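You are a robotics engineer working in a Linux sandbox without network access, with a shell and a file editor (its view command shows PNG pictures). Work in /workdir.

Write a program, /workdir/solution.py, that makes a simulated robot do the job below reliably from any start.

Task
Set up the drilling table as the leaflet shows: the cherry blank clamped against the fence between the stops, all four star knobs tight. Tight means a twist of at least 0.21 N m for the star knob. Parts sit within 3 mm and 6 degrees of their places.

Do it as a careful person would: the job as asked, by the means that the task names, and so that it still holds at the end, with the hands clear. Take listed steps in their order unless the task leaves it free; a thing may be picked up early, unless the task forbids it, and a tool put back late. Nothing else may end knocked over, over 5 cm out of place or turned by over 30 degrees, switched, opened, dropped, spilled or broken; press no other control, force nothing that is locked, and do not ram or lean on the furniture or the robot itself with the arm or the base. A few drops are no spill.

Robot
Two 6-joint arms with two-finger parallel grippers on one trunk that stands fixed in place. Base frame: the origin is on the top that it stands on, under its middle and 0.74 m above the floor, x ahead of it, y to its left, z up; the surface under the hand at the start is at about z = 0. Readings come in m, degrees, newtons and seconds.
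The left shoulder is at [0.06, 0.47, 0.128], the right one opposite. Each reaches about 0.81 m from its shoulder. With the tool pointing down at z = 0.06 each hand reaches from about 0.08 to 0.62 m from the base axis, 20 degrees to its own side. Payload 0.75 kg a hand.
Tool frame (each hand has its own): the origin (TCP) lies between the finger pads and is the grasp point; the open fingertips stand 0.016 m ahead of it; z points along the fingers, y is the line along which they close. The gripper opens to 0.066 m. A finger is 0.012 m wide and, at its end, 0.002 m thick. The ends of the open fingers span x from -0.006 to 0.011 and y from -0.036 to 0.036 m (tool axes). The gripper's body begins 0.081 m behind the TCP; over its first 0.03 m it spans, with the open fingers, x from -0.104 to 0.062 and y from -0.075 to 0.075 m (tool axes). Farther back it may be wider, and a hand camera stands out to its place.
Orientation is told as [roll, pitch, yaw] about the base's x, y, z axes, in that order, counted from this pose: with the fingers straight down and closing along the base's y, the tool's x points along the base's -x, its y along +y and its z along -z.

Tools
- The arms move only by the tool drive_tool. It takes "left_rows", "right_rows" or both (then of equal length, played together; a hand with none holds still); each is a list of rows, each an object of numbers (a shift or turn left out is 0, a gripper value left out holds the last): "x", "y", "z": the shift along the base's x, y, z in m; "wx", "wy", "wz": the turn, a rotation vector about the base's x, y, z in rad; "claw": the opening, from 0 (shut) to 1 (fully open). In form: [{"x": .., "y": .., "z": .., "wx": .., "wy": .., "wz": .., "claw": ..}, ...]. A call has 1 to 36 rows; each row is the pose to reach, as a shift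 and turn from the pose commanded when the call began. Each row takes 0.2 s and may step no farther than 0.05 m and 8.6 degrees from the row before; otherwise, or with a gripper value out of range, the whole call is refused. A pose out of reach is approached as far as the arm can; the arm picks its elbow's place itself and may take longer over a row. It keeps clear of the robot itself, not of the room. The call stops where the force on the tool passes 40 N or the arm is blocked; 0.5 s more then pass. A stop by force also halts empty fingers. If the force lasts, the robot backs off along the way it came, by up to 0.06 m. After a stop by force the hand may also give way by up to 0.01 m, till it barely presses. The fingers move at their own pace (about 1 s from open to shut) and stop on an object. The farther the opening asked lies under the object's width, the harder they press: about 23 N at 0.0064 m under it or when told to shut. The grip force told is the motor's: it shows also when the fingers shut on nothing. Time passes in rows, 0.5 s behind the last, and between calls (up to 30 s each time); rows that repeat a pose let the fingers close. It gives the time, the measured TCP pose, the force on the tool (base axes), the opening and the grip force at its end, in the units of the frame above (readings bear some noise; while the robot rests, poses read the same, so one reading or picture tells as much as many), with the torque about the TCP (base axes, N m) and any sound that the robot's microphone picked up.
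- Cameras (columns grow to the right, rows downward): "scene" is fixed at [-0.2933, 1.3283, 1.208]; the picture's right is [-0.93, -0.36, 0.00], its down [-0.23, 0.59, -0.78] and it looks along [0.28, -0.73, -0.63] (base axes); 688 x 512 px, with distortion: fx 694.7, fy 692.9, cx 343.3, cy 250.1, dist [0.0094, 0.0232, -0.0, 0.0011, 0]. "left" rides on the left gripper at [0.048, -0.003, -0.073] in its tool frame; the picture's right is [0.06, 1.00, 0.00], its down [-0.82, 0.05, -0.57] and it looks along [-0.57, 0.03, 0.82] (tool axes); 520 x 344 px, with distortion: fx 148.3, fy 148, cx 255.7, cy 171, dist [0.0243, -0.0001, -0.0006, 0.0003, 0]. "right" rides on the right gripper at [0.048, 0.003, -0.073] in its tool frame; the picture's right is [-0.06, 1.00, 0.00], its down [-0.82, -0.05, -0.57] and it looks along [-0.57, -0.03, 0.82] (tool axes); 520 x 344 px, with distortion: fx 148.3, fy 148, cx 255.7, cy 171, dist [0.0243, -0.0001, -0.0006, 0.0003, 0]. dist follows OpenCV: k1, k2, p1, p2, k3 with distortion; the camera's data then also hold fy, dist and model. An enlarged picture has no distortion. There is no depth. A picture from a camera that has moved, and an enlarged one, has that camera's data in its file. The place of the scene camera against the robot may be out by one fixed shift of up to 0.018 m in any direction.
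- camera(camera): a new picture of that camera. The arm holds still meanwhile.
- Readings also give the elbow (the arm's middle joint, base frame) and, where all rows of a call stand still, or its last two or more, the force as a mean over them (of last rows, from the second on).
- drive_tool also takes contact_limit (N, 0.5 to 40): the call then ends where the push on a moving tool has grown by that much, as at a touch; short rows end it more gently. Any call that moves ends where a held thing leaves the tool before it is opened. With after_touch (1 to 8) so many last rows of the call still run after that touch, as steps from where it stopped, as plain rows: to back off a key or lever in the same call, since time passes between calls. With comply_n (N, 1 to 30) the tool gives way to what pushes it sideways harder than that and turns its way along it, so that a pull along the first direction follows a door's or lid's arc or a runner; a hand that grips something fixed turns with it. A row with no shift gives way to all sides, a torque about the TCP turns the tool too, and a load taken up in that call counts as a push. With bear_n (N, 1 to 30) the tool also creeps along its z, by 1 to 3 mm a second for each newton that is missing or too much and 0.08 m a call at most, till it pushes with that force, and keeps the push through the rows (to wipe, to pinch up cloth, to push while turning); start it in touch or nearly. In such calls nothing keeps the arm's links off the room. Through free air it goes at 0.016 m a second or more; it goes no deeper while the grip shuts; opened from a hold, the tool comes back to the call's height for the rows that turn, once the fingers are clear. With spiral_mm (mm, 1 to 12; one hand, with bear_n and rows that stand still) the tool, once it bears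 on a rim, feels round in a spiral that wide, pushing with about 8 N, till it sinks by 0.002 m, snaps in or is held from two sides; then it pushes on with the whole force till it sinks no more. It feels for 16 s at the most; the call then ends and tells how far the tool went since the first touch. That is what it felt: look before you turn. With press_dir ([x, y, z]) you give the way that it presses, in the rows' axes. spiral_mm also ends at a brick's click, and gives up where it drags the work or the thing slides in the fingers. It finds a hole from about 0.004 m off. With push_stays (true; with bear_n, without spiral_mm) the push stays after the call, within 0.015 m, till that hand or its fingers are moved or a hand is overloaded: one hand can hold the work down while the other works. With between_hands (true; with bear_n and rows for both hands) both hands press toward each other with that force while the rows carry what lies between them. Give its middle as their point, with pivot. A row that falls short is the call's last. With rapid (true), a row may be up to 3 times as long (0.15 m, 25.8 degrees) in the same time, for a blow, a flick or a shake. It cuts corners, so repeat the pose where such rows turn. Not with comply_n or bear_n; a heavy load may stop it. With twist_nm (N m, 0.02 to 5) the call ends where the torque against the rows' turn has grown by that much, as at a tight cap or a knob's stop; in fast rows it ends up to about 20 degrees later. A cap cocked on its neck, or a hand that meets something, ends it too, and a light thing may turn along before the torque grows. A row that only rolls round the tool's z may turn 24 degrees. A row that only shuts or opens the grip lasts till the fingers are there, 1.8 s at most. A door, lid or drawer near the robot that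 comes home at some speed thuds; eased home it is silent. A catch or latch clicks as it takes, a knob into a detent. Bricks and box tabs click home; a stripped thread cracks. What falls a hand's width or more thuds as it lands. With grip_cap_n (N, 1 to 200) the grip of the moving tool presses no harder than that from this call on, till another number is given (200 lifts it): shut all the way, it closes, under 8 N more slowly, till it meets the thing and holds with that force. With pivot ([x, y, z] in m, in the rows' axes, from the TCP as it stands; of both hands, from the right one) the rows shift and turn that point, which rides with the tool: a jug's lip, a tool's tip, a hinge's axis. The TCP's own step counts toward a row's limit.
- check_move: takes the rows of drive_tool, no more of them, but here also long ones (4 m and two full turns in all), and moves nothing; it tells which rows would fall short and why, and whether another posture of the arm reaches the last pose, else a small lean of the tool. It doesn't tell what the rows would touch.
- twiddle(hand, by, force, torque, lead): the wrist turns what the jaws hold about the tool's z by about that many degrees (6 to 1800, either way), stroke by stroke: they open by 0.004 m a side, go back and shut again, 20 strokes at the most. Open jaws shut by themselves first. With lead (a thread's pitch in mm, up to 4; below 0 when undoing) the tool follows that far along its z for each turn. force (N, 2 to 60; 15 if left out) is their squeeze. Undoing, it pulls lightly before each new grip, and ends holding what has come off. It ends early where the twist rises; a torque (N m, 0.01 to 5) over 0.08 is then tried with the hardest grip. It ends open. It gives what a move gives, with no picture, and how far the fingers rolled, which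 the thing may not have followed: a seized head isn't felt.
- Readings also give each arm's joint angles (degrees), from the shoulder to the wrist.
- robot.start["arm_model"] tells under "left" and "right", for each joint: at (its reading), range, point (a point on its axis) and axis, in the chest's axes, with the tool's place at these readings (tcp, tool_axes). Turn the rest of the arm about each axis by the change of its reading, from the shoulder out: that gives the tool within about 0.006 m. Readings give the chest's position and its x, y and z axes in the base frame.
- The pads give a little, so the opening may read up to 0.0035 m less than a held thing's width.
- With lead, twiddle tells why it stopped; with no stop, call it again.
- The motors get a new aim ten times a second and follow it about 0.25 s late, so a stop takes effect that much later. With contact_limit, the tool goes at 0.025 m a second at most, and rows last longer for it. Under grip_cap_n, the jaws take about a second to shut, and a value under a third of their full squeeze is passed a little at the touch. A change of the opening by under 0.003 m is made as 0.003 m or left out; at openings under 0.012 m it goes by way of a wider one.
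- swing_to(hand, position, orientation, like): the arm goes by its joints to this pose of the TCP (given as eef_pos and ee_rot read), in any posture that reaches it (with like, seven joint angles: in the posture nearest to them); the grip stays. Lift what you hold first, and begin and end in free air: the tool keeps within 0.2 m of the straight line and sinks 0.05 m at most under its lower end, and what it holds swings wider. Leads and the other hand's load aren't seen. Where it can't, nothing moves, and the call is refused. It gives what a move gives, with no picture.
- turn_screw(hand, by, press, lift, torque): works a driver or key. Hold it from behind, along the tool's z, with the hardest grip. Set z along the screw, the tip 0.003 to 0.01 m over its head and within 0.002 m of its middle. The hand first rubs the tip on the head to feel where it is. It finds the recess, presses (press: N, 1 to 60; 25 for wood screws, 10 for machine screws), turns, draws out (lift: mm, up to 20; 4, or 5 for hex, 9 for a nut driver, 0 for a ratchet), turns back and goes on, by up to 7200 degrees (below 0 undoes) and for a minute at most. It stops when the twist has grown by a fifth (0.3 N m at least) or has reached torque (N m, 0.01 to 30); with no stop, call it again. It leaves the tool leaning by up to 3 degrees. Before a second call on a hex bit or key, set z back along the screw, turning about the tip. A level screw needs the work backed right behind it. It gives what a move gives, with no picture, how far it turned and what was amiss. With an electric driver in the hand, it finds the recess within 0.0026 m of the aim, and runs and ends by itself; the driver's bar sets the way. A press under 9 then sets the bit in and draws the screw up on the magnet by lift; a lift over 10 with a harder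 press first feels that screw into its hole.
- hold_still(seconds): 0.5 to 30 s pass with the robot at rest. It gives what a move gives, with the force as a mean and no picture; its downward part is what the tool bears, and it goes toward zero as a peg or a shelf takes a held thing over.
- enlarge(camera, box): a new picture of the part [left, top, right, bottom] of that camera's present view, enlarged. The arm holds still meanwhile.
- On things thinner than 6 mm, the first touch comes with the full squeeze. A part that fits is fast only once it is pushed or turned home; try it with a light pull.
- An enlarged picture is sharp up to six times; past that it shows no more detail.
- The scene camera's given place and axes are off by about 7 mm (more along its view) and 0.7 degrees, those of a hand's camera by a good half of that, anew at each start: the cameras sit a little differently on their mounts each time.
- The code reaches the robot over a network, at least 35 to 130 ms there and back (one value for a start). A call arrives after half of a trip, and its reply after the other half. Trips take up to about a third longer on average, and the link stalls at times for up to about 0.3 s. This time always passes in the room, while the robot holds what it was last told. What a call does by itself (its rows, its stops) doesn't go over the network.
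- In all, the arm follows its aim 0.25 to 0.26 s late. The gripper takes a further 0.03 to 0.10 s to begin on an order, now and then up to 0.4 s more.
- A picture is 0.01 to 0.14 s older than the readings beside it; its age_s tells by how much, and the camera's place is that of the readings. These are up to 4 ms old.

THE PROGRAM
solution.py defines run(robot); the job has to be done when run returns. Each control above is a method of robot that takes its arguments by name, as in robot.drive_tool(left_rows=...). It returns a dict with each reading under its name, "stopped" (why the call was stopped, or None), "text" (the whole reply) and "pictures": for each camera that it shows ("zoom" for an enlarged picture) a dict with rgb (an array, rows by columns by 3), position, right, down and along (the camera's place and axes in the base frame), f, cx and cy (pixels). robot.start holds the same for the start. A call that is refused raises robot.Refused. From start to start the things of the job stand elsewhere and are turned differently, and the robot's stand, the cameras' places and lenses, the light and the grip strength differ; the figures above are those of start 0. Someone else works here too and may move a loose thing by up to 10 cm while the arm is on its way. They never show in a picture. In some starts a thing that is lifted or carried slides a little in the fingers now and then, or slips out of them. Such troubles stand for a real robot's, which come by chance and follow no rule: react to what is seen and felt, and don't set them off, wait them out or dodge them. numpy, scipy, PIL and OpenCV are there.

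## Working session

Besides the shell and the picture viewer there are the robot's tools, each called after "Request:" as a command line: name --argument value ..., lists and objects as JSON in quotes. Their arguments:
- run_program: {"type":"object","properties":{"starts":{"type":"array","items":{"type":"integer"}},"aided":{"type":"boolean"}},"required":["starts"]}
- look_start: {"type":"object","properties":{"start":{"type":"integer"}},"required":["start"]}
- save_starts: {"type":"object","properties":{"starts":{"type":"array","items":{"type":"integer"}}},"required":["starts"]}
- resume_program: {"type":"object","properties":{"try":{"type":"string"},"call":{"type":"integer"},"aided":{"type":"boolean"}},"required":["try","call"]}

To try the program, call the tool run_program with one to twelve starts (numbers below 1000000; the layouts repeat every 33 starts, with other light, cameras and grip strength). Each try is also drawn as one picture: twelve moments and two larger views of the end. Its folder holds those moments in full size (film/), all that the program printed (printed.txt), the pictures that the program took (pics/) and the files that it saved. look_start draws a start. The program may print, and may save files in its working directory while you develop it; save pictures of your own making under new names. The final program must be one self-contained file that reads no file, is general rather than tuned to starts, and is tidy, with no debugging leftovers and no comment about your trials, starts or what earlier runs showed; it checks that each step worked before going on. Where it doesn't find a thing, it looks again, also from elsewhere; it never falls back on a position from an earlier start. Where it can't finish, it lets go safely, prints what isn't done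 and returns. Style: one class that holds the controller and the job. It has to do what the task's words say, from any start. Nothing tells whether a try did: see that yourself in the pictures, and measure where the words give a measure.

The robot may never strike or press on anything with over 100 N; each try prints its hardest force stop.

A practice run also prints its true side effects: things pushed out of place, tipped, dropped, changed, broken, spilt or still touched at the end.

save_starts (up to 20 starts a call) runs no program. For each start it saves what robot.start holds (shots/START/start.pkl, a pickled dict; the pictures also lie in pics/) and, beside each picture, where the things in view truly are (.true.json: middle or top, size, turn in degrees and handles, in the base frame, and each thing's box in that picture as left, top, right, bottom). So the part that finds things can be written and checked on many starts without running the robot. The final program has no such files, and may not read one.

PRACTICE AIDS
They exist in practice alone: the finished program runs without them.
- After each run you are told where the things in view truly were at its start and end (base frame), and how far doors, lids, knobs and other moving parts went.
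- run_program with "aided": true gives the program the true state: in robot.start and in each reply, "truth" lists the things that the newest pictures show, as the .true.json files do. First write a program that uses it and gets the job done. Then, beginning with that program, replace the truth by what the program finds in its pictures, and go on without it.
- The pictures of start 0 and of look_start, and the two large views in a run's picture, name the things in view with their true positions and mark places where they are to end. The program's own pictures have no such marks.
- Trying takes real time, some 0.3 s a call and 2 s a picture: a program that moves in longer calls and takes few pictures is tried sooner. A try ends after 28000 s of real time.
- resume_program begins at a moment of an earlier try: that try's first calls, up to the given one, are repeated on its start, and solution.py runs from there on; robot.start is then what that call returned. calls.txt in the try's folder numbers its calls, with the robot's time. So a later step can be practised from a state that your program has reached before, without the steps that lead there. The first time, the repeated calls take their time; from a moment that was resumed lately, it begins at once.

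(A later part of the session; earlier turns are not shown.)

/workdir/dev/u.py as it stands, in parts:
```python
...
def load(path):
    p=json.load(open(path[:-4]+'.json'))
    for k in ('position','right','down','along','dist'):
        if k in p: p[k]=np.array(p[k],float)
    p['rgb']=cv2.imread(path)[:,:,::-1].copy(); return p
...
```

```bash
cd /workdir && cat src/60_knob.py; ls dev; cat dev/x8.py
```

```text
    # ------------------------------------------------------------ tightening

    def choose_stroke(self, knob, seat):
        """The arm, its pose at the knob, and how far it can swing round the knob to either side."""
        others, points, strokes = self.things(knob) + [(STAND, np.eye(4))], hand_points(KNOB_OPENING), []
        middle = carry(seat, 15 * MM * Z)
        for arm in self.arms:
            bearing = np.arctan2(*(middle - arm.shoulder)[1::-1])
            for tilt in np.array([0, 12, 18, 24, 30, 36, 42]) * DEG:
                tool, worst = tool_pose(middle, bearing, tilt) @ shift(z=-8 * MM), 0.0
                for swing in np.arange(0, 61 if tilt else 121, 15):
                    worst = max(worst, *(effort(arm, turn(Z, side * swing * DEG, middle) @ tool, 4 * MM, points, others)
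                                         for side in (-1, 1)))
                    if swing and swing % 30 == 0 and worst < np.inf:
                        strokes.append(Record(cost=worst + 180 / swing, arm=arm, tool=tool, swing=swing * DEG))
        return min(strokes, key=lambda stroke: stroke.cost, default=None)

    def twist(self, arm, axis, angle, stride, torque):
        """Turns the gripped knob clockwise about an axis in the tool's frame, till it resists with this torque."""
        tool = self.pose(arm)
        poses = [raised(turn(Z, -step, carry(tool, axis)), -PITCH * step / (2 * np.pi)) @ tool
                 for step in np.linspace(0, angle, int(angle / stride) + 2)[1:]]
        return self.follow(arm, poses, touching=True, twist_nm=torque)

    def screw(self, knob, seat):
        """Turns a knob down its stud, stroke by stroke, and tightens it; tells whether it is down and tight."""
        stroke = self.choose_stroke(knob, seat)
        if stroke is None or not self.travel(stroke.arm, withdrawn(stroke.tool, 40 * MM), opening=KNOB_OPENING):
            return False
        arm, middle, notch = stroke.arm, seat[:3, 3], 2 * np.pi / KNOB.symmetry
        if not self.examine(arm, knob):
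            return False
        self.settle(arm, withdrawn(stroke.tool, 25 * MM), 1.2 * MM)
        self.straight(arm, stroke.tool, 6 * MM)
        axis = carry(inverse(stroke.tool), middle)
        phase, seated, tight = heading(knob.pose @ inverse(stroke.tool @ DOWN)) + notch / 2, False, False
        for _ in range(60):
            reach = min(stroke.swing + 10 * DEG, notch / 2 + 10 * DEG if seated else np.inf)
            now, start = heading(self.pose(arm) @ inverse(stroke.tool)), reach - (reach - phase) % notch
            tools = [turn(Z, angle, middle) @ stroke.tool for angle in np.linspace(now, start, int(abs(start - now) / (7.5 * DEG)) + 2)]
            self.follow(arm, tools[1:])
            if norm(gap(self.pose(arm), tools[-1])[:3] * (1, 1, 0.4)) > 1.6 * MM:
                self.settle(arm, tools[-1], 1.4 * MM)
            self.claw(arm, 0.0)
            width = arm.opening
            if not 26 * MM < width < 41 * MM:
                break
            if seated:
                tight = not self.twist(arm, axis, 22 * DEG, 1.2 * DEG, TIGHT) or arm.opening > width + 0.8 * MM
                seated = False
            else:
                seated = not self.twist(arm, axis, start + stroke.swing, 6 * DEG, TIGHT / 2)
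            phase, held = heading(self.pose(arm) @ inverse(stroke.tool)), arm.opening > 26 * MM
            self.claw(arm, KNOB_OPENING)
            if tight or not held:
                break
        self.straight(arm, withdrawn(self.pose(arm), 35 * MM), opening=KNOB_OPENING)
        return self.examine(arm, knob) and tight and held and gap(seat, knob.pose)[2] < 4.5 * MM

    def fit_knob(self, x, y, z):
        seat = self.table @ shift(x * MM, y * MM, z * MM)
        start = make_seat(KNOB, raised(seat, THREAD), 6.3)
        start.poses = [start.poses[0] @ turn(Z, angle * DEG) for angle in range(0, 360, 15)]
        knob = self.install(start)
        if not any(self.screw(knob, seat) for _ in range(3)):
            raise Unfinished("a star knob is not tight")

    # ------------------------------------------------------------ sliding the blank home

    def push(self, part, start, distance, opening):
        """Pushes a part with the fingertips along the x axis of start, which lies on its side; gives the arm."""
        others, points, ways = self.things(part) + [(STAND, np.eye(4))], hand_points(opening), []
        for arm in self.arms:
            for yaw, tilt in [(0, tilt) for tilt in range(0, 49, 6)] + [(180, -tilt) for tilt in range(0, 49, 6)]:
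                tool = tool_pose((0, 0, 7 * MM), yaw * DEG, tilt * DEG) @ shift(*-PAD)
                edge = carry(tool, finger_model(opening).points)
                tool = start @ shift(-edge[edge[:, 2] < part.model.top * MM, 0].max()) @ tool
                poses = [shift(*start[:3, 0] * step) @ tool for step in (-7 * MM, distance)]
                ways.append((max(effort(arm, pose, 25 * MM, points, others) for pose in poses), arm, tool))
        cost, arm, tool = min(ways, key=lambda way: way[0])
        way = start[:3, 0]
        behind = shift(*-way * 7 * MM) @ tool
        if cost == np.inf or not self.travel(arm, raised(behind, 30 * MM), opening=opening):
            raise Unfinished(f"the {part.model.name} is out of reach")
        self.sight_table(arm, [self.picture(arm)])
        self.settle(arm, raised(behind, 18 * MM), 1.5 * MM)
        self.straight(arm, behind, 6 * MM)
        done = -7 * MM
        while done < distance - 0.5 * MM:
            before = done
            self.straight(arm, shift(*way * min(done + 4 * MM, distance + 1 * MM)) @ tool, 2 * MM, touching=True)
            done = gap(tool, self.pose(arm))[:3] @ way
            if done - before < 0.8 * MM:
                break
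        back = shift(*-way * 6 * MM) @ self.pose(arm)
        self.follow(arm, line(self.pose(arm), back, 3 * MM) + line(back, raised(back, 40 * MM), 10 * MM))
        part.pose = shift(*way * max(done, 0)) @ part.pose
        return arm

    def fit_blank(self, fence, stops):
        """Sets the blank down ahead of the stops, where the fingers have room, and slides it against the fence."""
        half_x, half_y = BLANK.corners.max(0)[:2]
        home = fence @ shift(-20 * MM - half_x, np.mean([carry(inverse(fence), stop.pose[:3, 3])[1] for stop in stops]))
        blank = self.install(make_seat(BLANK, home @ shift(-27 * MM)))
        for _ in range(4):
            miss = gap(np.eye(4), inverse(home) @ blank.pose)
            arm = self.push(blank, home @ shift(miss[0] - half_x), 3 * MM - miss[0], FULL_OPENING)
            for pose in (blank.pose, *(blank.pose @ turn(Z, yaw * DEG) for yaw in (-4, 4))):
                blank.pose = pose
                if self.examine(arm, blank):
                    break
            miss = inverse(home) @ blank.pose
            skew = wrap(heading(miss), np.pi)
            if miss[0, 3] - abs(skew) * half_y > -2 * MM:
                return
            if abs(skew) > 1.2 * DEG:     # a corner has caught on a stop
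                side = np.sign(skew)
                end = home @ flat(*miss[:2, 3], skew) @ flat(-4 * MM, side * half_y, -side * np.pi / 2)
                arm = self.push(blank, end, max(side * miss[1, 3], 0) + 1.5 * MM, 0.0)
                self.examine(arm, blank)
        raise Unfinished("the blank does not lie against the fence")

    # ------------------------------------------------------------ the leaflet's steps

    def seat(self, model, x, y, z, entry):
        return make_seat(model, self.table @ shift(x * MM, y * MM, z * MM), entry)

    def prepare(self):
        for arm in self.arms:
            if not (self.find_table(arm) and self.calibrate(arm)):
                raise Unfinished("the drilling table was not found")
        self.survey()

    def assemble(self):
        self.install(self.seat(INSERT, 20, 0, TOP - 18, 18))
        seat = self.seat(FENCE, REAR, 0, TOP, REAR_TIP - TOP)
        fence = self.install(seat)
        fence.pose = seat.poses[0]
        for y in both(TRACK):
            self.fit_knob(REAR, y, TOP + FENCE.top)
        self.examine(self.busy, fence, doubt_of((0.6, 0.6, 0.02), (0.01, 0.01, 0.4)))     # its play on the studs
        stops = [self.install(make_seat(STOP, fence.pose @ shift(y=y * MM), FENCE.top)) for y in both(PIN)]
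        self.fit_blank(fence.pose, stops)
        for y in both(TRACK):
            self.install(self.seat(RISER, FRONT, y, TOP - 5, FRONT_TIP - TOP + 5))
        for y in both(TRACK):
            self.install(self.seat(CLAMP, FRONT, y, TOP + BLANK.top, FRONT_TIP - TOP - BLANK.top))
        for y in both(TRACK):
            self.fit_knob(FRONT, y, TOP + BLANK.top + CLAMP.top)
        self.park(self.busy)
a1.py
a2.py
base.py
c1.pkl
c1.py
c2.py
c3.py
c4.py
c5.pkl
c5.py
c6.py
c7.py
cov.py
e1.py
e2.py
e3.py
e4.py
e5.py
e6.py
ed.py
f1.py
f2.py
fake.py
geo.py
harness.py
k1.py
k10.py
k11.py
k12.py
k13.py
k14.py
k15.py
k2.py
k3.py
k4.py
k5.py
k6.py
k7.py
k8.py
k9.py
kin.py
lib.py
mont.py
new.py
old_head.py
old_vision.py
pl.sh
plot.py
replay.py
resume.py
s1.py
s2.py
s3.pkl
s3.py
s4.py
s5.py
s6.py
s7.py
s8.py
s9.py
st.py
state.py
sum.sh
t1.py
tr.sh
trace.py
u.py
x1.py
x2.py
x3.py
x4.py
x5.py
x6.py
x7.py
x8.py
x9.py
def experiment(robot):
    job=DrillingTableJob(robot); instrument(job,robot)
    job.prepare(); job.assemble()
```

```bash
cd /workdir && cat dev/harness.py dev/trace.py dev/x9.py dev/fake.py dev/pl.sh dev/sum.sh dev/tr.sh dev/st.py dev/ed.py; ls runs | tail -30
```

```text
# ---- development harness
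import pickle, time, traceback, io, base64, zlib
def _models(): return {k:v for k,v in globals().items() if isinstance(v,Record) and hasattr(v,'solids')}
def snap(job):
    ids={id(v):k for k,v in dict(_models(),Record=Record).items()}; f=io.BytesIO(); p=pickle.Pickler(f); p.persistent_id=lambda o:ids.get(id(o))
    p.dump({k:v for k,v in vars(job).items() if k not in ('robot','readings','quiet') and not callable(v)}); return f.getvalue()
def restore(robot):
    job=object.__new__(DrillingTableJob); u=pickle.Unpickler(io.BytesIO(zlib.decompress(base64.b64decode(STATE)))); u.persistent_load=dict(_models(),Record=Record).get
    vars(job).update(u.load()); job.robot=robot; job.readings=robot.start; return job
class Spy:
    def __init__(s, robot):
        s.robot=robot; s.Refused=robot.Refused; s.start=robot.start; s.log=[('start',{},s.strip(robot.start))]; s.job=None; s.snaps={}
    def strip(s,r):
        r=dict(r); r['pictures']={k:{a:b for a,b in v.items() if a!='rgb'} for k,v in r.get('pictures',{}).items()}; return r
    def __getattr__(s,name):
        f=getattr(s.robot,name)
        def g(**k):
            if s.job: s.snaps[len(s.log)-1]=snap(s.job)
            try: r=f(**k)
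            except s.Refused as e:
                s.log.append((name,k,{'refused':str(e)})); raise
            s.log.append((name,k,s.strip(r))); return r
        return g
    def save(s):
        if s.job: s.snaps[len(s.log)-1]=snap(s.job)
        pickle.dump(s.log,open('log.pkl','wb')); open('snaps.z','wb').write(zlib.compress(pickle.dumps(s.snaps)))
def run(robot):
    spy=Spy(robot); t=time.process_time()
    try: experiment(spy)
    except Exception as e: print(type(e).__name__,e) if isinstance(e,Unfinished) else traceback.print_exc()
    finally: spy.save(); print('cpu %.0f calls %d'%(time.process_time()-t,len(spy.log)))
OUT=open('trace.txt','w')
def T(*a): print(*a,file=OUT,flush=True)
def v6(g): return ' '.join('%.1f'%x for x in np.asarray(g)/np.r_[[MM]*3,[DEG]*3])
def instrument(job,spy):
    spy.job=job
    g=globals(); m0=g['match']; depth=[0]
    def match(views,bodies,frame,doubt,others=(),*a,**k):
        f=m0(views,bodies,frame,doubt,others,*a,**k)
        if not getattr(job,'quiet',0): T(' '*depth[0]+'m',len(spy.log)-1,getattr(bodies[0][0],'name','fingers'),'%.2f'%f.share,f.count,v6(to_vector(inverse(frame)@f.move@frame)))
        return f
    g['match']=match; i0=g['identify']; last=[None]
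    def identify(*a,**k): last[0]=i0(*a,**k); return last[0]
    g['identify']=identify
    def wrap_(name,quiet=False,post=None):
        if not hasattr(job,name): return
        f=getattr(job,name)
        def w(*a,**k):
            n=len(spy.log); job.quiet=getattr(job,'quiet',0)+quiet; depth[0]+=1
            try: r=f(*a,**k)
            finally: job.quiet-=quiet; depth[0]-=1
            if not job.quiet: T(' '*depth[0]+name,'%d-%d'%(n,len(spy.log)-1),post(r,*a,**k) if post else r if isinstance(r,(bool,np.bool_,type(None))) else '..')
            return r
        setattr(job,name,w)
    s0=job.send
    def send(arm,*a,**k):
        r=s0(arm,*a,**k); R=job.readings
        if R['stopped'] or R.get('heard') or not r: T(' '*depth[0]+'EVENT',len(spy.log)-1,arm.name,R['stopped'],R.get('heard'),[k for k in R if 'reach' in k],'held',arm.held and arm.held.model.name,v6(to_vector(job.pose(arm)))[:20])
        return r
    job.send=send
    def tb(p): return v6(to_vector(inverse(job.table)@p))
    def mv(r,arm,goal,*a,**k):
        R=job.readings; goal=goal[-1] if isinstance(goal,list) else goal
        return '%s %s z%.1f err %s F %s'%(r,arm.name[0],goal[2,3]/MM,v6(gap(goal,job.pose(arm))),np.round(R[arm.name+'_force']).astype(int).tolist())
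    def pl(r,seat,*a):
        if r is None: return 'none'
        t=r.take.tool
        return '%s cost %.1f %s at %s slant %.0f via %s'%(seat.model.name,r.cost,r.take.arm.name,(t[:3,3]/MM).round().tolist(),np.degrees(np.arccos(-t[2,2]*0.999999)),None if r.via is None else (r.via[:3,3]/MM).round().tolist())
    for n in ('find_fingers','find_table','calibrate','park'): wrap_(n,True)
    wrap_('survey',True,lambda r,*a,**k:[p.model.name.split()[-1] for p in job.parts if not p.fitted])
    wrap_('examine',True,lambda r,arm,p,*a,**k:'%s %s %.2f %s'%(r,p.model.name,last[0].share,tb(p.pose)))
    wrap_('follow',post=mv); wrap_('travel',post=mv); wrap_('plan',post=pl)
    wrap_('claw',post=lambda r,arm,o:'%.1f -> %.1f %s N'%(o/MM,arm.opening/MM,job.readings[arm.name+'_finger_force']))
    wrap_('check_grip',post=lambda r,arm,*a,**k:'%s %s'%(r,tb(job.held_pose(arm))))
    wrap_('lower',post=lambda r,arm,goal,level:'%s level %.1f miss %s'%(r,level/MM,v6(gap(goal,job.held_pose(arm)))))
    wrap_('twist',post=lambda r,arm,axis,angle,stride,tq:'%s %.0f by %.1f tq %.2f now %.1f M %s op %.1f'%(r,angle/DEG,stride/DEG,tq,heading(job.pose(arm)@DOWN)/DEG,job.readings[arm.name+'_moment'],arm.opening/MM))
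    wrap_('choose_stroke',post=lambda r,*a:r and '%s cost %.1f swing %.0f slant %.0f'%(r.arm.name,r.cost,r.swing/DEG,np.degrees(np.arccos(-r.tool[2,2]*0.999999))))
    wrap_('install',post=lambda r,seat:'INSTALLED %s %s'%(r.model.name,tb(r.pose)))
    for n in ('pick','approach','sink','feel','let_go','put_back','deliver','screw','push','fit_blank','verify'): wrap_(n)
import re
def experiment(robot):
    job=DrillingTableJob(robot); arm=job.arms[1]
    def chk(poses,**c):
        start=forward(arm,arm.command)[0]
        rows=[dict(zip(("x", "y", "z", "wx", "wy", "wz"),gap(start,p).tolist()),**c) for p in poses]
        t=robot.check_move(right_rows=rows)['text']; m=re.search(r'short by ([0-9.]*)',t)
        return 90+float(m.group(1))*1000 if m else 90
    for op in (.066,.04):
      job.claw(arm,op)
      for b,z in ((31,.022),(31,.04),(31,.06),(31,.08),(31,.1),(0,.022),(60,.022),(90,.022)):
        s=''
        for yaw in (0,15,30):
            s+=' |'
            for tilt in (0,-15,-30,-45):
                at=lambda rr,z: tool_pose(carry(flat(.06,-.47,b*DEG),(rr,0,z)),(b+yaw)*DEG,tilt*DEG)
                s+=' %3d'%chk([at(.25,.2),at(.22,z),at(.09,z)])
        print(op,'%3d %.3f'%(b,z),s)
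import sys,glob,pickle,os,time,zlib
os.chdir('/tmp')
ns={'__name__':'x'}; exec(compile(''.join(open(f).read() for f in sorted(glob.glob('/workdir/src/*.py'))+['/workdir/dev/harness.py','/workdir/dev/trace.py']),'src','exec'),ns); globals().update({k:v for k,v in ns.items() if k!='__name__'})
NAMES={'maple fence':FENCE,'cherry rail blank':BLANK,'stop block':STOP,'hold-down arm':CLAMP,'backer insert':INSERT,'walnut riser':RISER,'star knob':KNOB}
class Fake:
    class Refused(Exception): pass
    def __init__(s,n):
        s.start=pickle.load(open(f'/workdir/shots/{n}/start.pkl','rb')); s.cmd={h:read_pose(s.start,h) for h in('left','right')}; s.op={'left':.066,'right':.066}; s.t=0; s.turned=0; s.calls=0; s.q={}
    def reply(s,stopped=None):
        r={'stopped':stopped,'pictures':{}}
        for a in s.job.arms:
            h=a.name; q=backward(a,s.cmd[h],s.q.get(h,a.joints))
            if q is None: q=a.joints
            q=q-play(a,q)[0]; q=backward(a,s.cmd[h],q) if False else q; p=forward(a,q)[0]
            r[h+'_eef_pos']=p[:3,3]; r[h+'_ee_rot']=Rotation.from_matrix((p@DOWN)[:3,:3]).as_euler('xyz',degrees=True); j=np.zeros(7); j[MOVING]=q/DEG
            r[h+'_joint angles']=j; r[h+'_grip_width']=s.op[h]; r[h+'_force']=r[h+'_moment']=[0,0,0]; r[h+'_finger_force']=0
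        return r
    def drive_tool(s,**k):
        h='left' if 'left_rows' in k else 'right'; rows=k[h+'_rows']; assert 1<=len(rows)<=36; prev=c0=s.cmd[h]; s.t+=.2*len(rows)+.5; s.calls+=1
        for row in rows:
            p=moved(c0,np.array([row[a] for a in('x','y','z','wx','wy','wz')])); g=gap(prev,p); assert norm(g[:3])<=.05 and norm(g[3:])<=8.6*DEG,(g,); prev=p
            a=s.job.arms[h=='right']; q=backward(a,p,s.q.get(h,a.joints)); s.q[h]=s.q.get(h,a.joints) if q is None else q
            if 'twist_nm' in k:
                s.turned+=abs(g[5])/DEG
                if s.turned>2218: s.cmd[h]=p; s.turned=0 if k['twist_nm']>.2 else s.turned; return s.reply('torque')
        s.cmd[h]=p
        if 'claw' in row: s.op[h]=row['claw']*.066 or s.width; s.t+=.8*(len(rows)==1)
        return s.reply()
def make(n):
    import json
    f=Fake(n); spy=Spy(f); job=DrillingTableJob(spy); f.job=job; job.parts=[]
    ts={}
    for g in glob.glob(f'/workdir/shots/{n}/pics/*.true.json'):
        d=json.load(open(g))
        for t in (d if isinstance(d,list) else d['things']): ts[t['name'],tuple(t['centre'])]=t
    for t in ts.values():
        c=t['centre']; yaw=t['yaw']*DEG
        if t['name']=='drilling table': job.table=flat(c[0],c[1],yaw+np.pi/2)
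        elif t['name'] in NAMES:
            m=NAMES[t['name']]; yaw+=np.pi/2*(m in(FENCE,BLANK))
            job.parts.append(Record(model=m,pose=flat(c[0],c[1],yaw)@shift(*-m.middle*(1,1,0)),fitted=False))
        elif 'leaflet' in t['name']: job.leaflet=[(LEAFLET,flat(c[0],c[1],yaw+np.pi/2)@shift(-.0965))]
    job.picture=lambda arm:None; job.views_of=lambda *a:[None]; job.sight_table=lambda *a:True; job.survey=lambda *a,**k:None
    ns['match']=lambda *a,**k:Record(move=np.eye(4),share=.9,count=100,doubt=np.eye(6))
    ns['identify']=lambda v,m,p,*a:Record(pose=p,share=.9)
    p0=job.pick
    def pick(plan): f.width=plan.take.grip.width; return p0(plan)
    job.pick=pick; s0=job.screw
    def screw(knob,seat): f.width=.032; knob.pose=shift(*seat[:3,3]-knob.pose[:3,3])@knob.pose; return s0(knob,seat)
    job.screw=screw
    instrument(job,spy); spy.job=None; return f,job
if __name__=='__main__':
    for n in map(int,sys.argv[1:]):
        f,job=make(n); t=time.process_time(); n0=len(job.parts)
        try: job.assemble(); r='ok'
        except Unfinished as e: r=e
        print(n,n0,r,'calls',f.calls,'time %.0f cpu %.0f'%(f.t,time.process_time()-t))
#!/bin/sh
# offline planning statistics
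cd /workdir; for n in "$@"; do python3 dev/fake.py $n; grep -a -E "plan |False" /tmp/trace.txt | grep -v twist | grep -v follow | awk '/plan/{s=""; for(i=3;i<=NF;i++){ if($i=="cost"){s=$(i-1)":"$(i+1)substr($(i+2),1,1)} if($i=="slant"){s=s"/"$(i+1)} if($i=="via"&&$(i+1)!="None"){s=s"*"}} printf "%s ", s; next} {printf "[%s] ", $0} END{print ""}'; done
#!/bin/sh
for d in "$@"; do printf "%s: feel %s tq %s | " $d $(grep -a -c "feel " /workdir/runs/$d/trace.txt) $(grep -a -c "torque grew" /workdir/runs/$d/trace.txt); echo; grep -a -E "EVENT|survey|plan .*none|(pick|sink|deliver|screw|examine|check_grip|approach|find_fingers|find_table|calibrate) [0-9-]+ (False|None)|put_back|travel [0-9-]+ False|drilling table 0\.[0-5]|restore|right_up" /workdir/runs/$d/trace.txt | grep -a -v -E "torque grew|survey 4[0-9]-.*'fence', 'blank', 'block', 'block', 'arm', 'arm', 'insert', 'riser', 'riser', 'knob', 'knob', 'knob', 'knob'" | sed -e 's/stopped in row [0-9]* ([a-z]* hand): //; s/; the commanded pose is now the measured one//; s/^ */  /' | tr -d "'," | cut -c1-130; done
#!/bin/sh
# tr.sh RUN lo hi : trace lines between calls
awk -v lo=$2 -v hi=$3 '{n=$2+0; if (n>=lo && n<=hi) print}' /workdir/runs/$1/trace.txt | sed -e 's/stopped in row [0-9]* ([a-z]* hand): //; s/; the commanded pose is now the measured one//; s/^ *//' | cut -c1-130 | grep -a -v -E "${4:-^$}"
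import sys,glob,pickle,os,zlib,base64
os.chdir('/tmp')
ns={'__name__':'x'}; exec(compile(''.join(open(f).read() for f in sorted(glob.glob('/workdir/src/*.py'))+['/workdir/dev/harness.py','/workdir/dev/trace.py']),'src','exec'),ns); globals().update({k:v for k,v in ns.items() if k!='__name__'})
np.set_printoptions(linewidth=200,suppress=True,precision=2)
def state(run,call):
    d='/workdir/runs/'+run; s=pickle.loads(zlib.decompress(open(d+'/snaps.z','rb').read()))[call]
    ns['STATE']=base64.b64encode(zlib.compress(s)); log=pickle.load(open(d+'/log.pkl','rb'))
    return restore(Record(start=log[call][2]))
def sub(path, old, new, count=1):
    path='/workdir/src/'+path; s=open(path).read()
    assert old in s, (path, old[:60])
    open(path,'w').write(s.replace(old,new,count))
def between(path, a, b, new):
    path='/workdir/src/'+path; s=open(path).read(); i=s.index(a); j=s.index(b,i) if b else len(s)
    open(path,'w').write(s[:i]+new+s[j:])
018_start0
018_start1
018_start5
019_start1
020_start1
021_start1
022_start1
023_start1
024_start1
025_start0
025_start1
025_start12
025_start3
025_start5
025_start7
026_start10
026_start11
026_start12
026_start14
026_start15
026_start2
026_start3
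026_start33
026_start4
026_start6
026_start7
026_start8
027_start7
028_start7
029_start17
```

```bash
cd /workdir && grep -a -n "reach" runs/026_start7/trace.txt | head -20 | cut -c1-220; tail -40 runs/026_start7/trace.txt | cut -c1-170; python3 - <<'E'
import pickle
log=pickle.load(open('/workdir/runs/026_start7/log.pkl','rb'))
n=0
for i,(a,k,r) in enumerate(log):
    ks=[x for x in r if 'reach' in x]
    if ks:
        print(i,[ (x,r[x]) for x in ks], r['stopped'], len(k.get('right_rows',[])), r['right_eef_pos']); n+=1
        if n>8: break
E
```

```text
640:    EVENT 689 right None None ['right hand out of reach, approached as far as the arm can'] held None 42.3 -91.1 37.8 -29.
642:    EVENT 690 right None None ['right hand out of reach, approached as far as the arm can'] held None 42.7 -91.2 36.7 -29.
644:    EVENT 691 right None None ['right hand out of reach, approached as far as the arm can'] held None 43.0 -92.1 36.6 -29.
649:    EVENT 692 right None None ['right hand out of reach, approached as far as the arm can'] held None 42.3 -90.9 39.3 -29.
657:    EVENT 697 right None None ['right hand out of reach, approached as far as the arm can'] held None 43.6 -91.3 34.4 29.9
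659:    EVENT 698 right None None ['right hand out of reach, approached as far as the arm can'] held None 43.7 -91.6 34.0 29.9
904:    EVENT 911 right None None ['right hand out of reach, approached as far as the arm can'] held None 174.1 -408.2 72.3 74
909:    EVENT 912 right None None ['right hand out of reach, approached as far as the arm can'] held None 173.8 -407.6 99.1 71
914:    EVENT 913 right None None ['right hand out of reach, approached as far as the arm can'] held None 175.0 -407.8 98.9 69
919:    EVENT 914 right None None ['right hand out of reach, approached as far as the arm can'] held None 174.4 -408.6 80.1 74
924:    EVENT 915 right None None ['right hand out of reach, approached as far as the arm can'] held None 174.2 -408.7 99.9 72
929:    EVENT 916 right None None ['right hand out of reach, approached as far as the arm can'] held None 175.1 -406.9 99.3 67
934:    EVENT 917 right None None ['right hand out of reach, approached as far as the arm can'] held None 174.7 -407.5 100.5 6
939:    EVENT 918 right None None ['right hand out of reach, approached as far as the arm can'] held None 175.2 -406.7 98.9 64
944:    EVENT 919 right None None ['right hand out of reach, approached as far as the arm can'] held None 173.4 -410.0 99.3 74
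952:    EVENT 924 right None None ['right hand out of reach, approached as far as the arm can'] held None 174.7 -408.2 44.6 71
954:    EVENT 925 right None None ['right hand out of reach, approached as far as the arm can'] held None 174.5 -408.4 44.4 71
    EVENT 914 right None None ['right hand out of reach, approached as far as the arm can'] held None 174.4 -408.6 80.1 74
   travel 914-914 False r z59.6 err 0.7 0.2 20.5 0.1 0.0 0.2 F [0, 2, 7]
  pick 914-914 False
 deliver 914-914 False
 plan 915-914 star knob cost 10.9 right at [174.0, -408.0, 22.0] slant 12 via None
    EVENT 915 right None None ['right hand out of reach, approached as far as the arm can'] held None 174.2 -408.7 99.9 72
   travel 915-915 False r z59.1 err -0.1 -0.5 40.8 -0.5 0.1 0.0 F [2, -1, 6]
  pick 915-915 False
 deliver 915-915 False
 plan 916-915 star knob cost 12.4 right at [175.0, -407.0, 21.0] slant 24 via None
    EVENT 916 right None None ['right hand out of reach, approached as far as the arm can'] held None 175.1 -406.9 99.3 67
   travel 916-916 False r z57.5 err -0.1 0.1 41.8 -0.0 0.2 -0.0 F [2, 0, 6]
  pick 916-916 False
 deliver 916-916 False
 plan 917-916 star knob cost 14.0 right at [175.0, -408.0, 22.0] slant 18 via None
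    EVENT 917 right None None ['right hand out of reach, approached as far as the arm can'] held None 174.7 -407.5 100.5 6
   travel 917-917 False r z58.4 err -0.0 0.1 42.2 -0.3 -0.1 0.2 F [0, 2, 6]
  pick 917-917 False
 deliver 917-917 False
 plan 918-917 star knob cost 15.8 right at [176.0, -407.0, 20.0] slant 30 via None
    EVENT 918 right None None ['right hand out of reach, approached as far as the arm can'] held None 175.2 -406.7 98.9 64
   travel 918-918 False r z56.5 err -0.4 -0.1 42.4 -0.0 0.2 -0.7 F [2, 0, 6]
  pick 918-918 False
 deliver 918-918 False
 plan 919-918 star knob cost 16.8 right at [174.0, -409.0, 22.0] slant 6 via None
    EVENT 919 right None None ['right hand out of reach, approached as far as the arm can'] held None 173.4 -410.0 99.3 74
   travel 919-919 False r z59.6 err -0.4 -1.1 39.7 -0.7 -0.0 0.1 F [0, 0, 7]
  pick 919-919 False
 deliver 919-919 False
 plan 920-919 star knob cost 17.9 right at [174.0, -408.0, 22.0] slant 12 via None
   travel 920-920 True r z59.1 err 1.1 -0.5 -1.6 -0.0 0.1 -0.3 F [0, -1, -2]
   examine 921-922 True star knob 0.72 -164.7 -369.8 3.3 0.7 -0.7 19.7
   follow 923-923 True r z47.7 err -0.5 0.0 -0.2 0.0 0.0 0.1 F [-2, -2, -2]
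    EVENT 924 right None None ['right hand out of reach, approached as far as the arm can'] held None 174.7 -408.2 44.6 71
   follow 924-924 False r z24.7 err 0.5 0.7 20.0 0.2 -0.1 0.2 F [2, 0, 7]
    EVENT 925 right None None ['right hand out of reach, approached as far as the arm can'] held None 174.5 -408.4 44.4 71
   follow 925-925 False r z24.7 err 0.3 0.5 19.8 0.2 -0.1 0.2 F [1, 0, 7]
   follow 926-926 True r z61.7 err -1.3 -0.8 -0.4 -0.1 0.0 -0.1 F [-3, -2, -2]
  pick 920-926 False
 deliver 920-926 False
689 [('right hand out of reach, approached as far as the arm can', "row 5 (row 5: the arm would meet the robot's body; short by 0.005 m and 0.0 degrees)")] None 11 [0.0394, -0.0851, 0.0385]
690 [('right hand out of reach, approached as far as the arm can', "row 2 (row 2: the arm would meet the robot's body; short by 0.011 m and 1.0 degrees)")] None 7 [0.0398, -0.0852, 0.0374]
691 [('right hand out of reach, approached as far as the arm can', "row 1 (row 1: the arm would meet the robot's body; short by 0.008 m and 1.0 degrees)")] None 9 [0.0401, -0.0861, 0.0373]
692 [('right hand out of reach, approached as far as the arm can', "row 1 (row 1: the arm would meet the robot's body; short by 0.004 m and 1.0 degrees)")] None 15 [0.0394, -0.0849, 0.0401]
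697 [('right hand out of reach, approached as far as the arm can', "row 6 (row 6: the arm would meet the robot's body; short by 0.008 m and 0.0 degrees)")] None 11 [0.0416, -0.0834, 0.0363]
698 [('right hand out of reach, approached as far as the arm can', "row 2 (row 2: the arm would meet the robot's body; short by 0.008 m and 0.0 degrees)")] None 7 [0.0417, -0.0837, 0.0359]
911 [('right hand out of reach, approached as far as the arm can', "row 18 (row 18: the arm would meet the robot's body; short by 0.013 m and 0.0 degrees)")] None 23 [0.1764, -0.3986, 0.072]
912 [('right hand out of reach, approached as far as the arm can', "row 7 (row 7: the arm would meet the robot's body; short by 0.017 m and 0.0 degrees)")] None 13 [0.1751, -0.3978, 0.0982]
913 [('right hand out of reach, approached as far as the arm can', "row 7 (row 7: the arm would meet the robot's body; short by 0.019 m and 0.0 degrees)")] None 13 [0.1757, -0.398, 0.0971]
```

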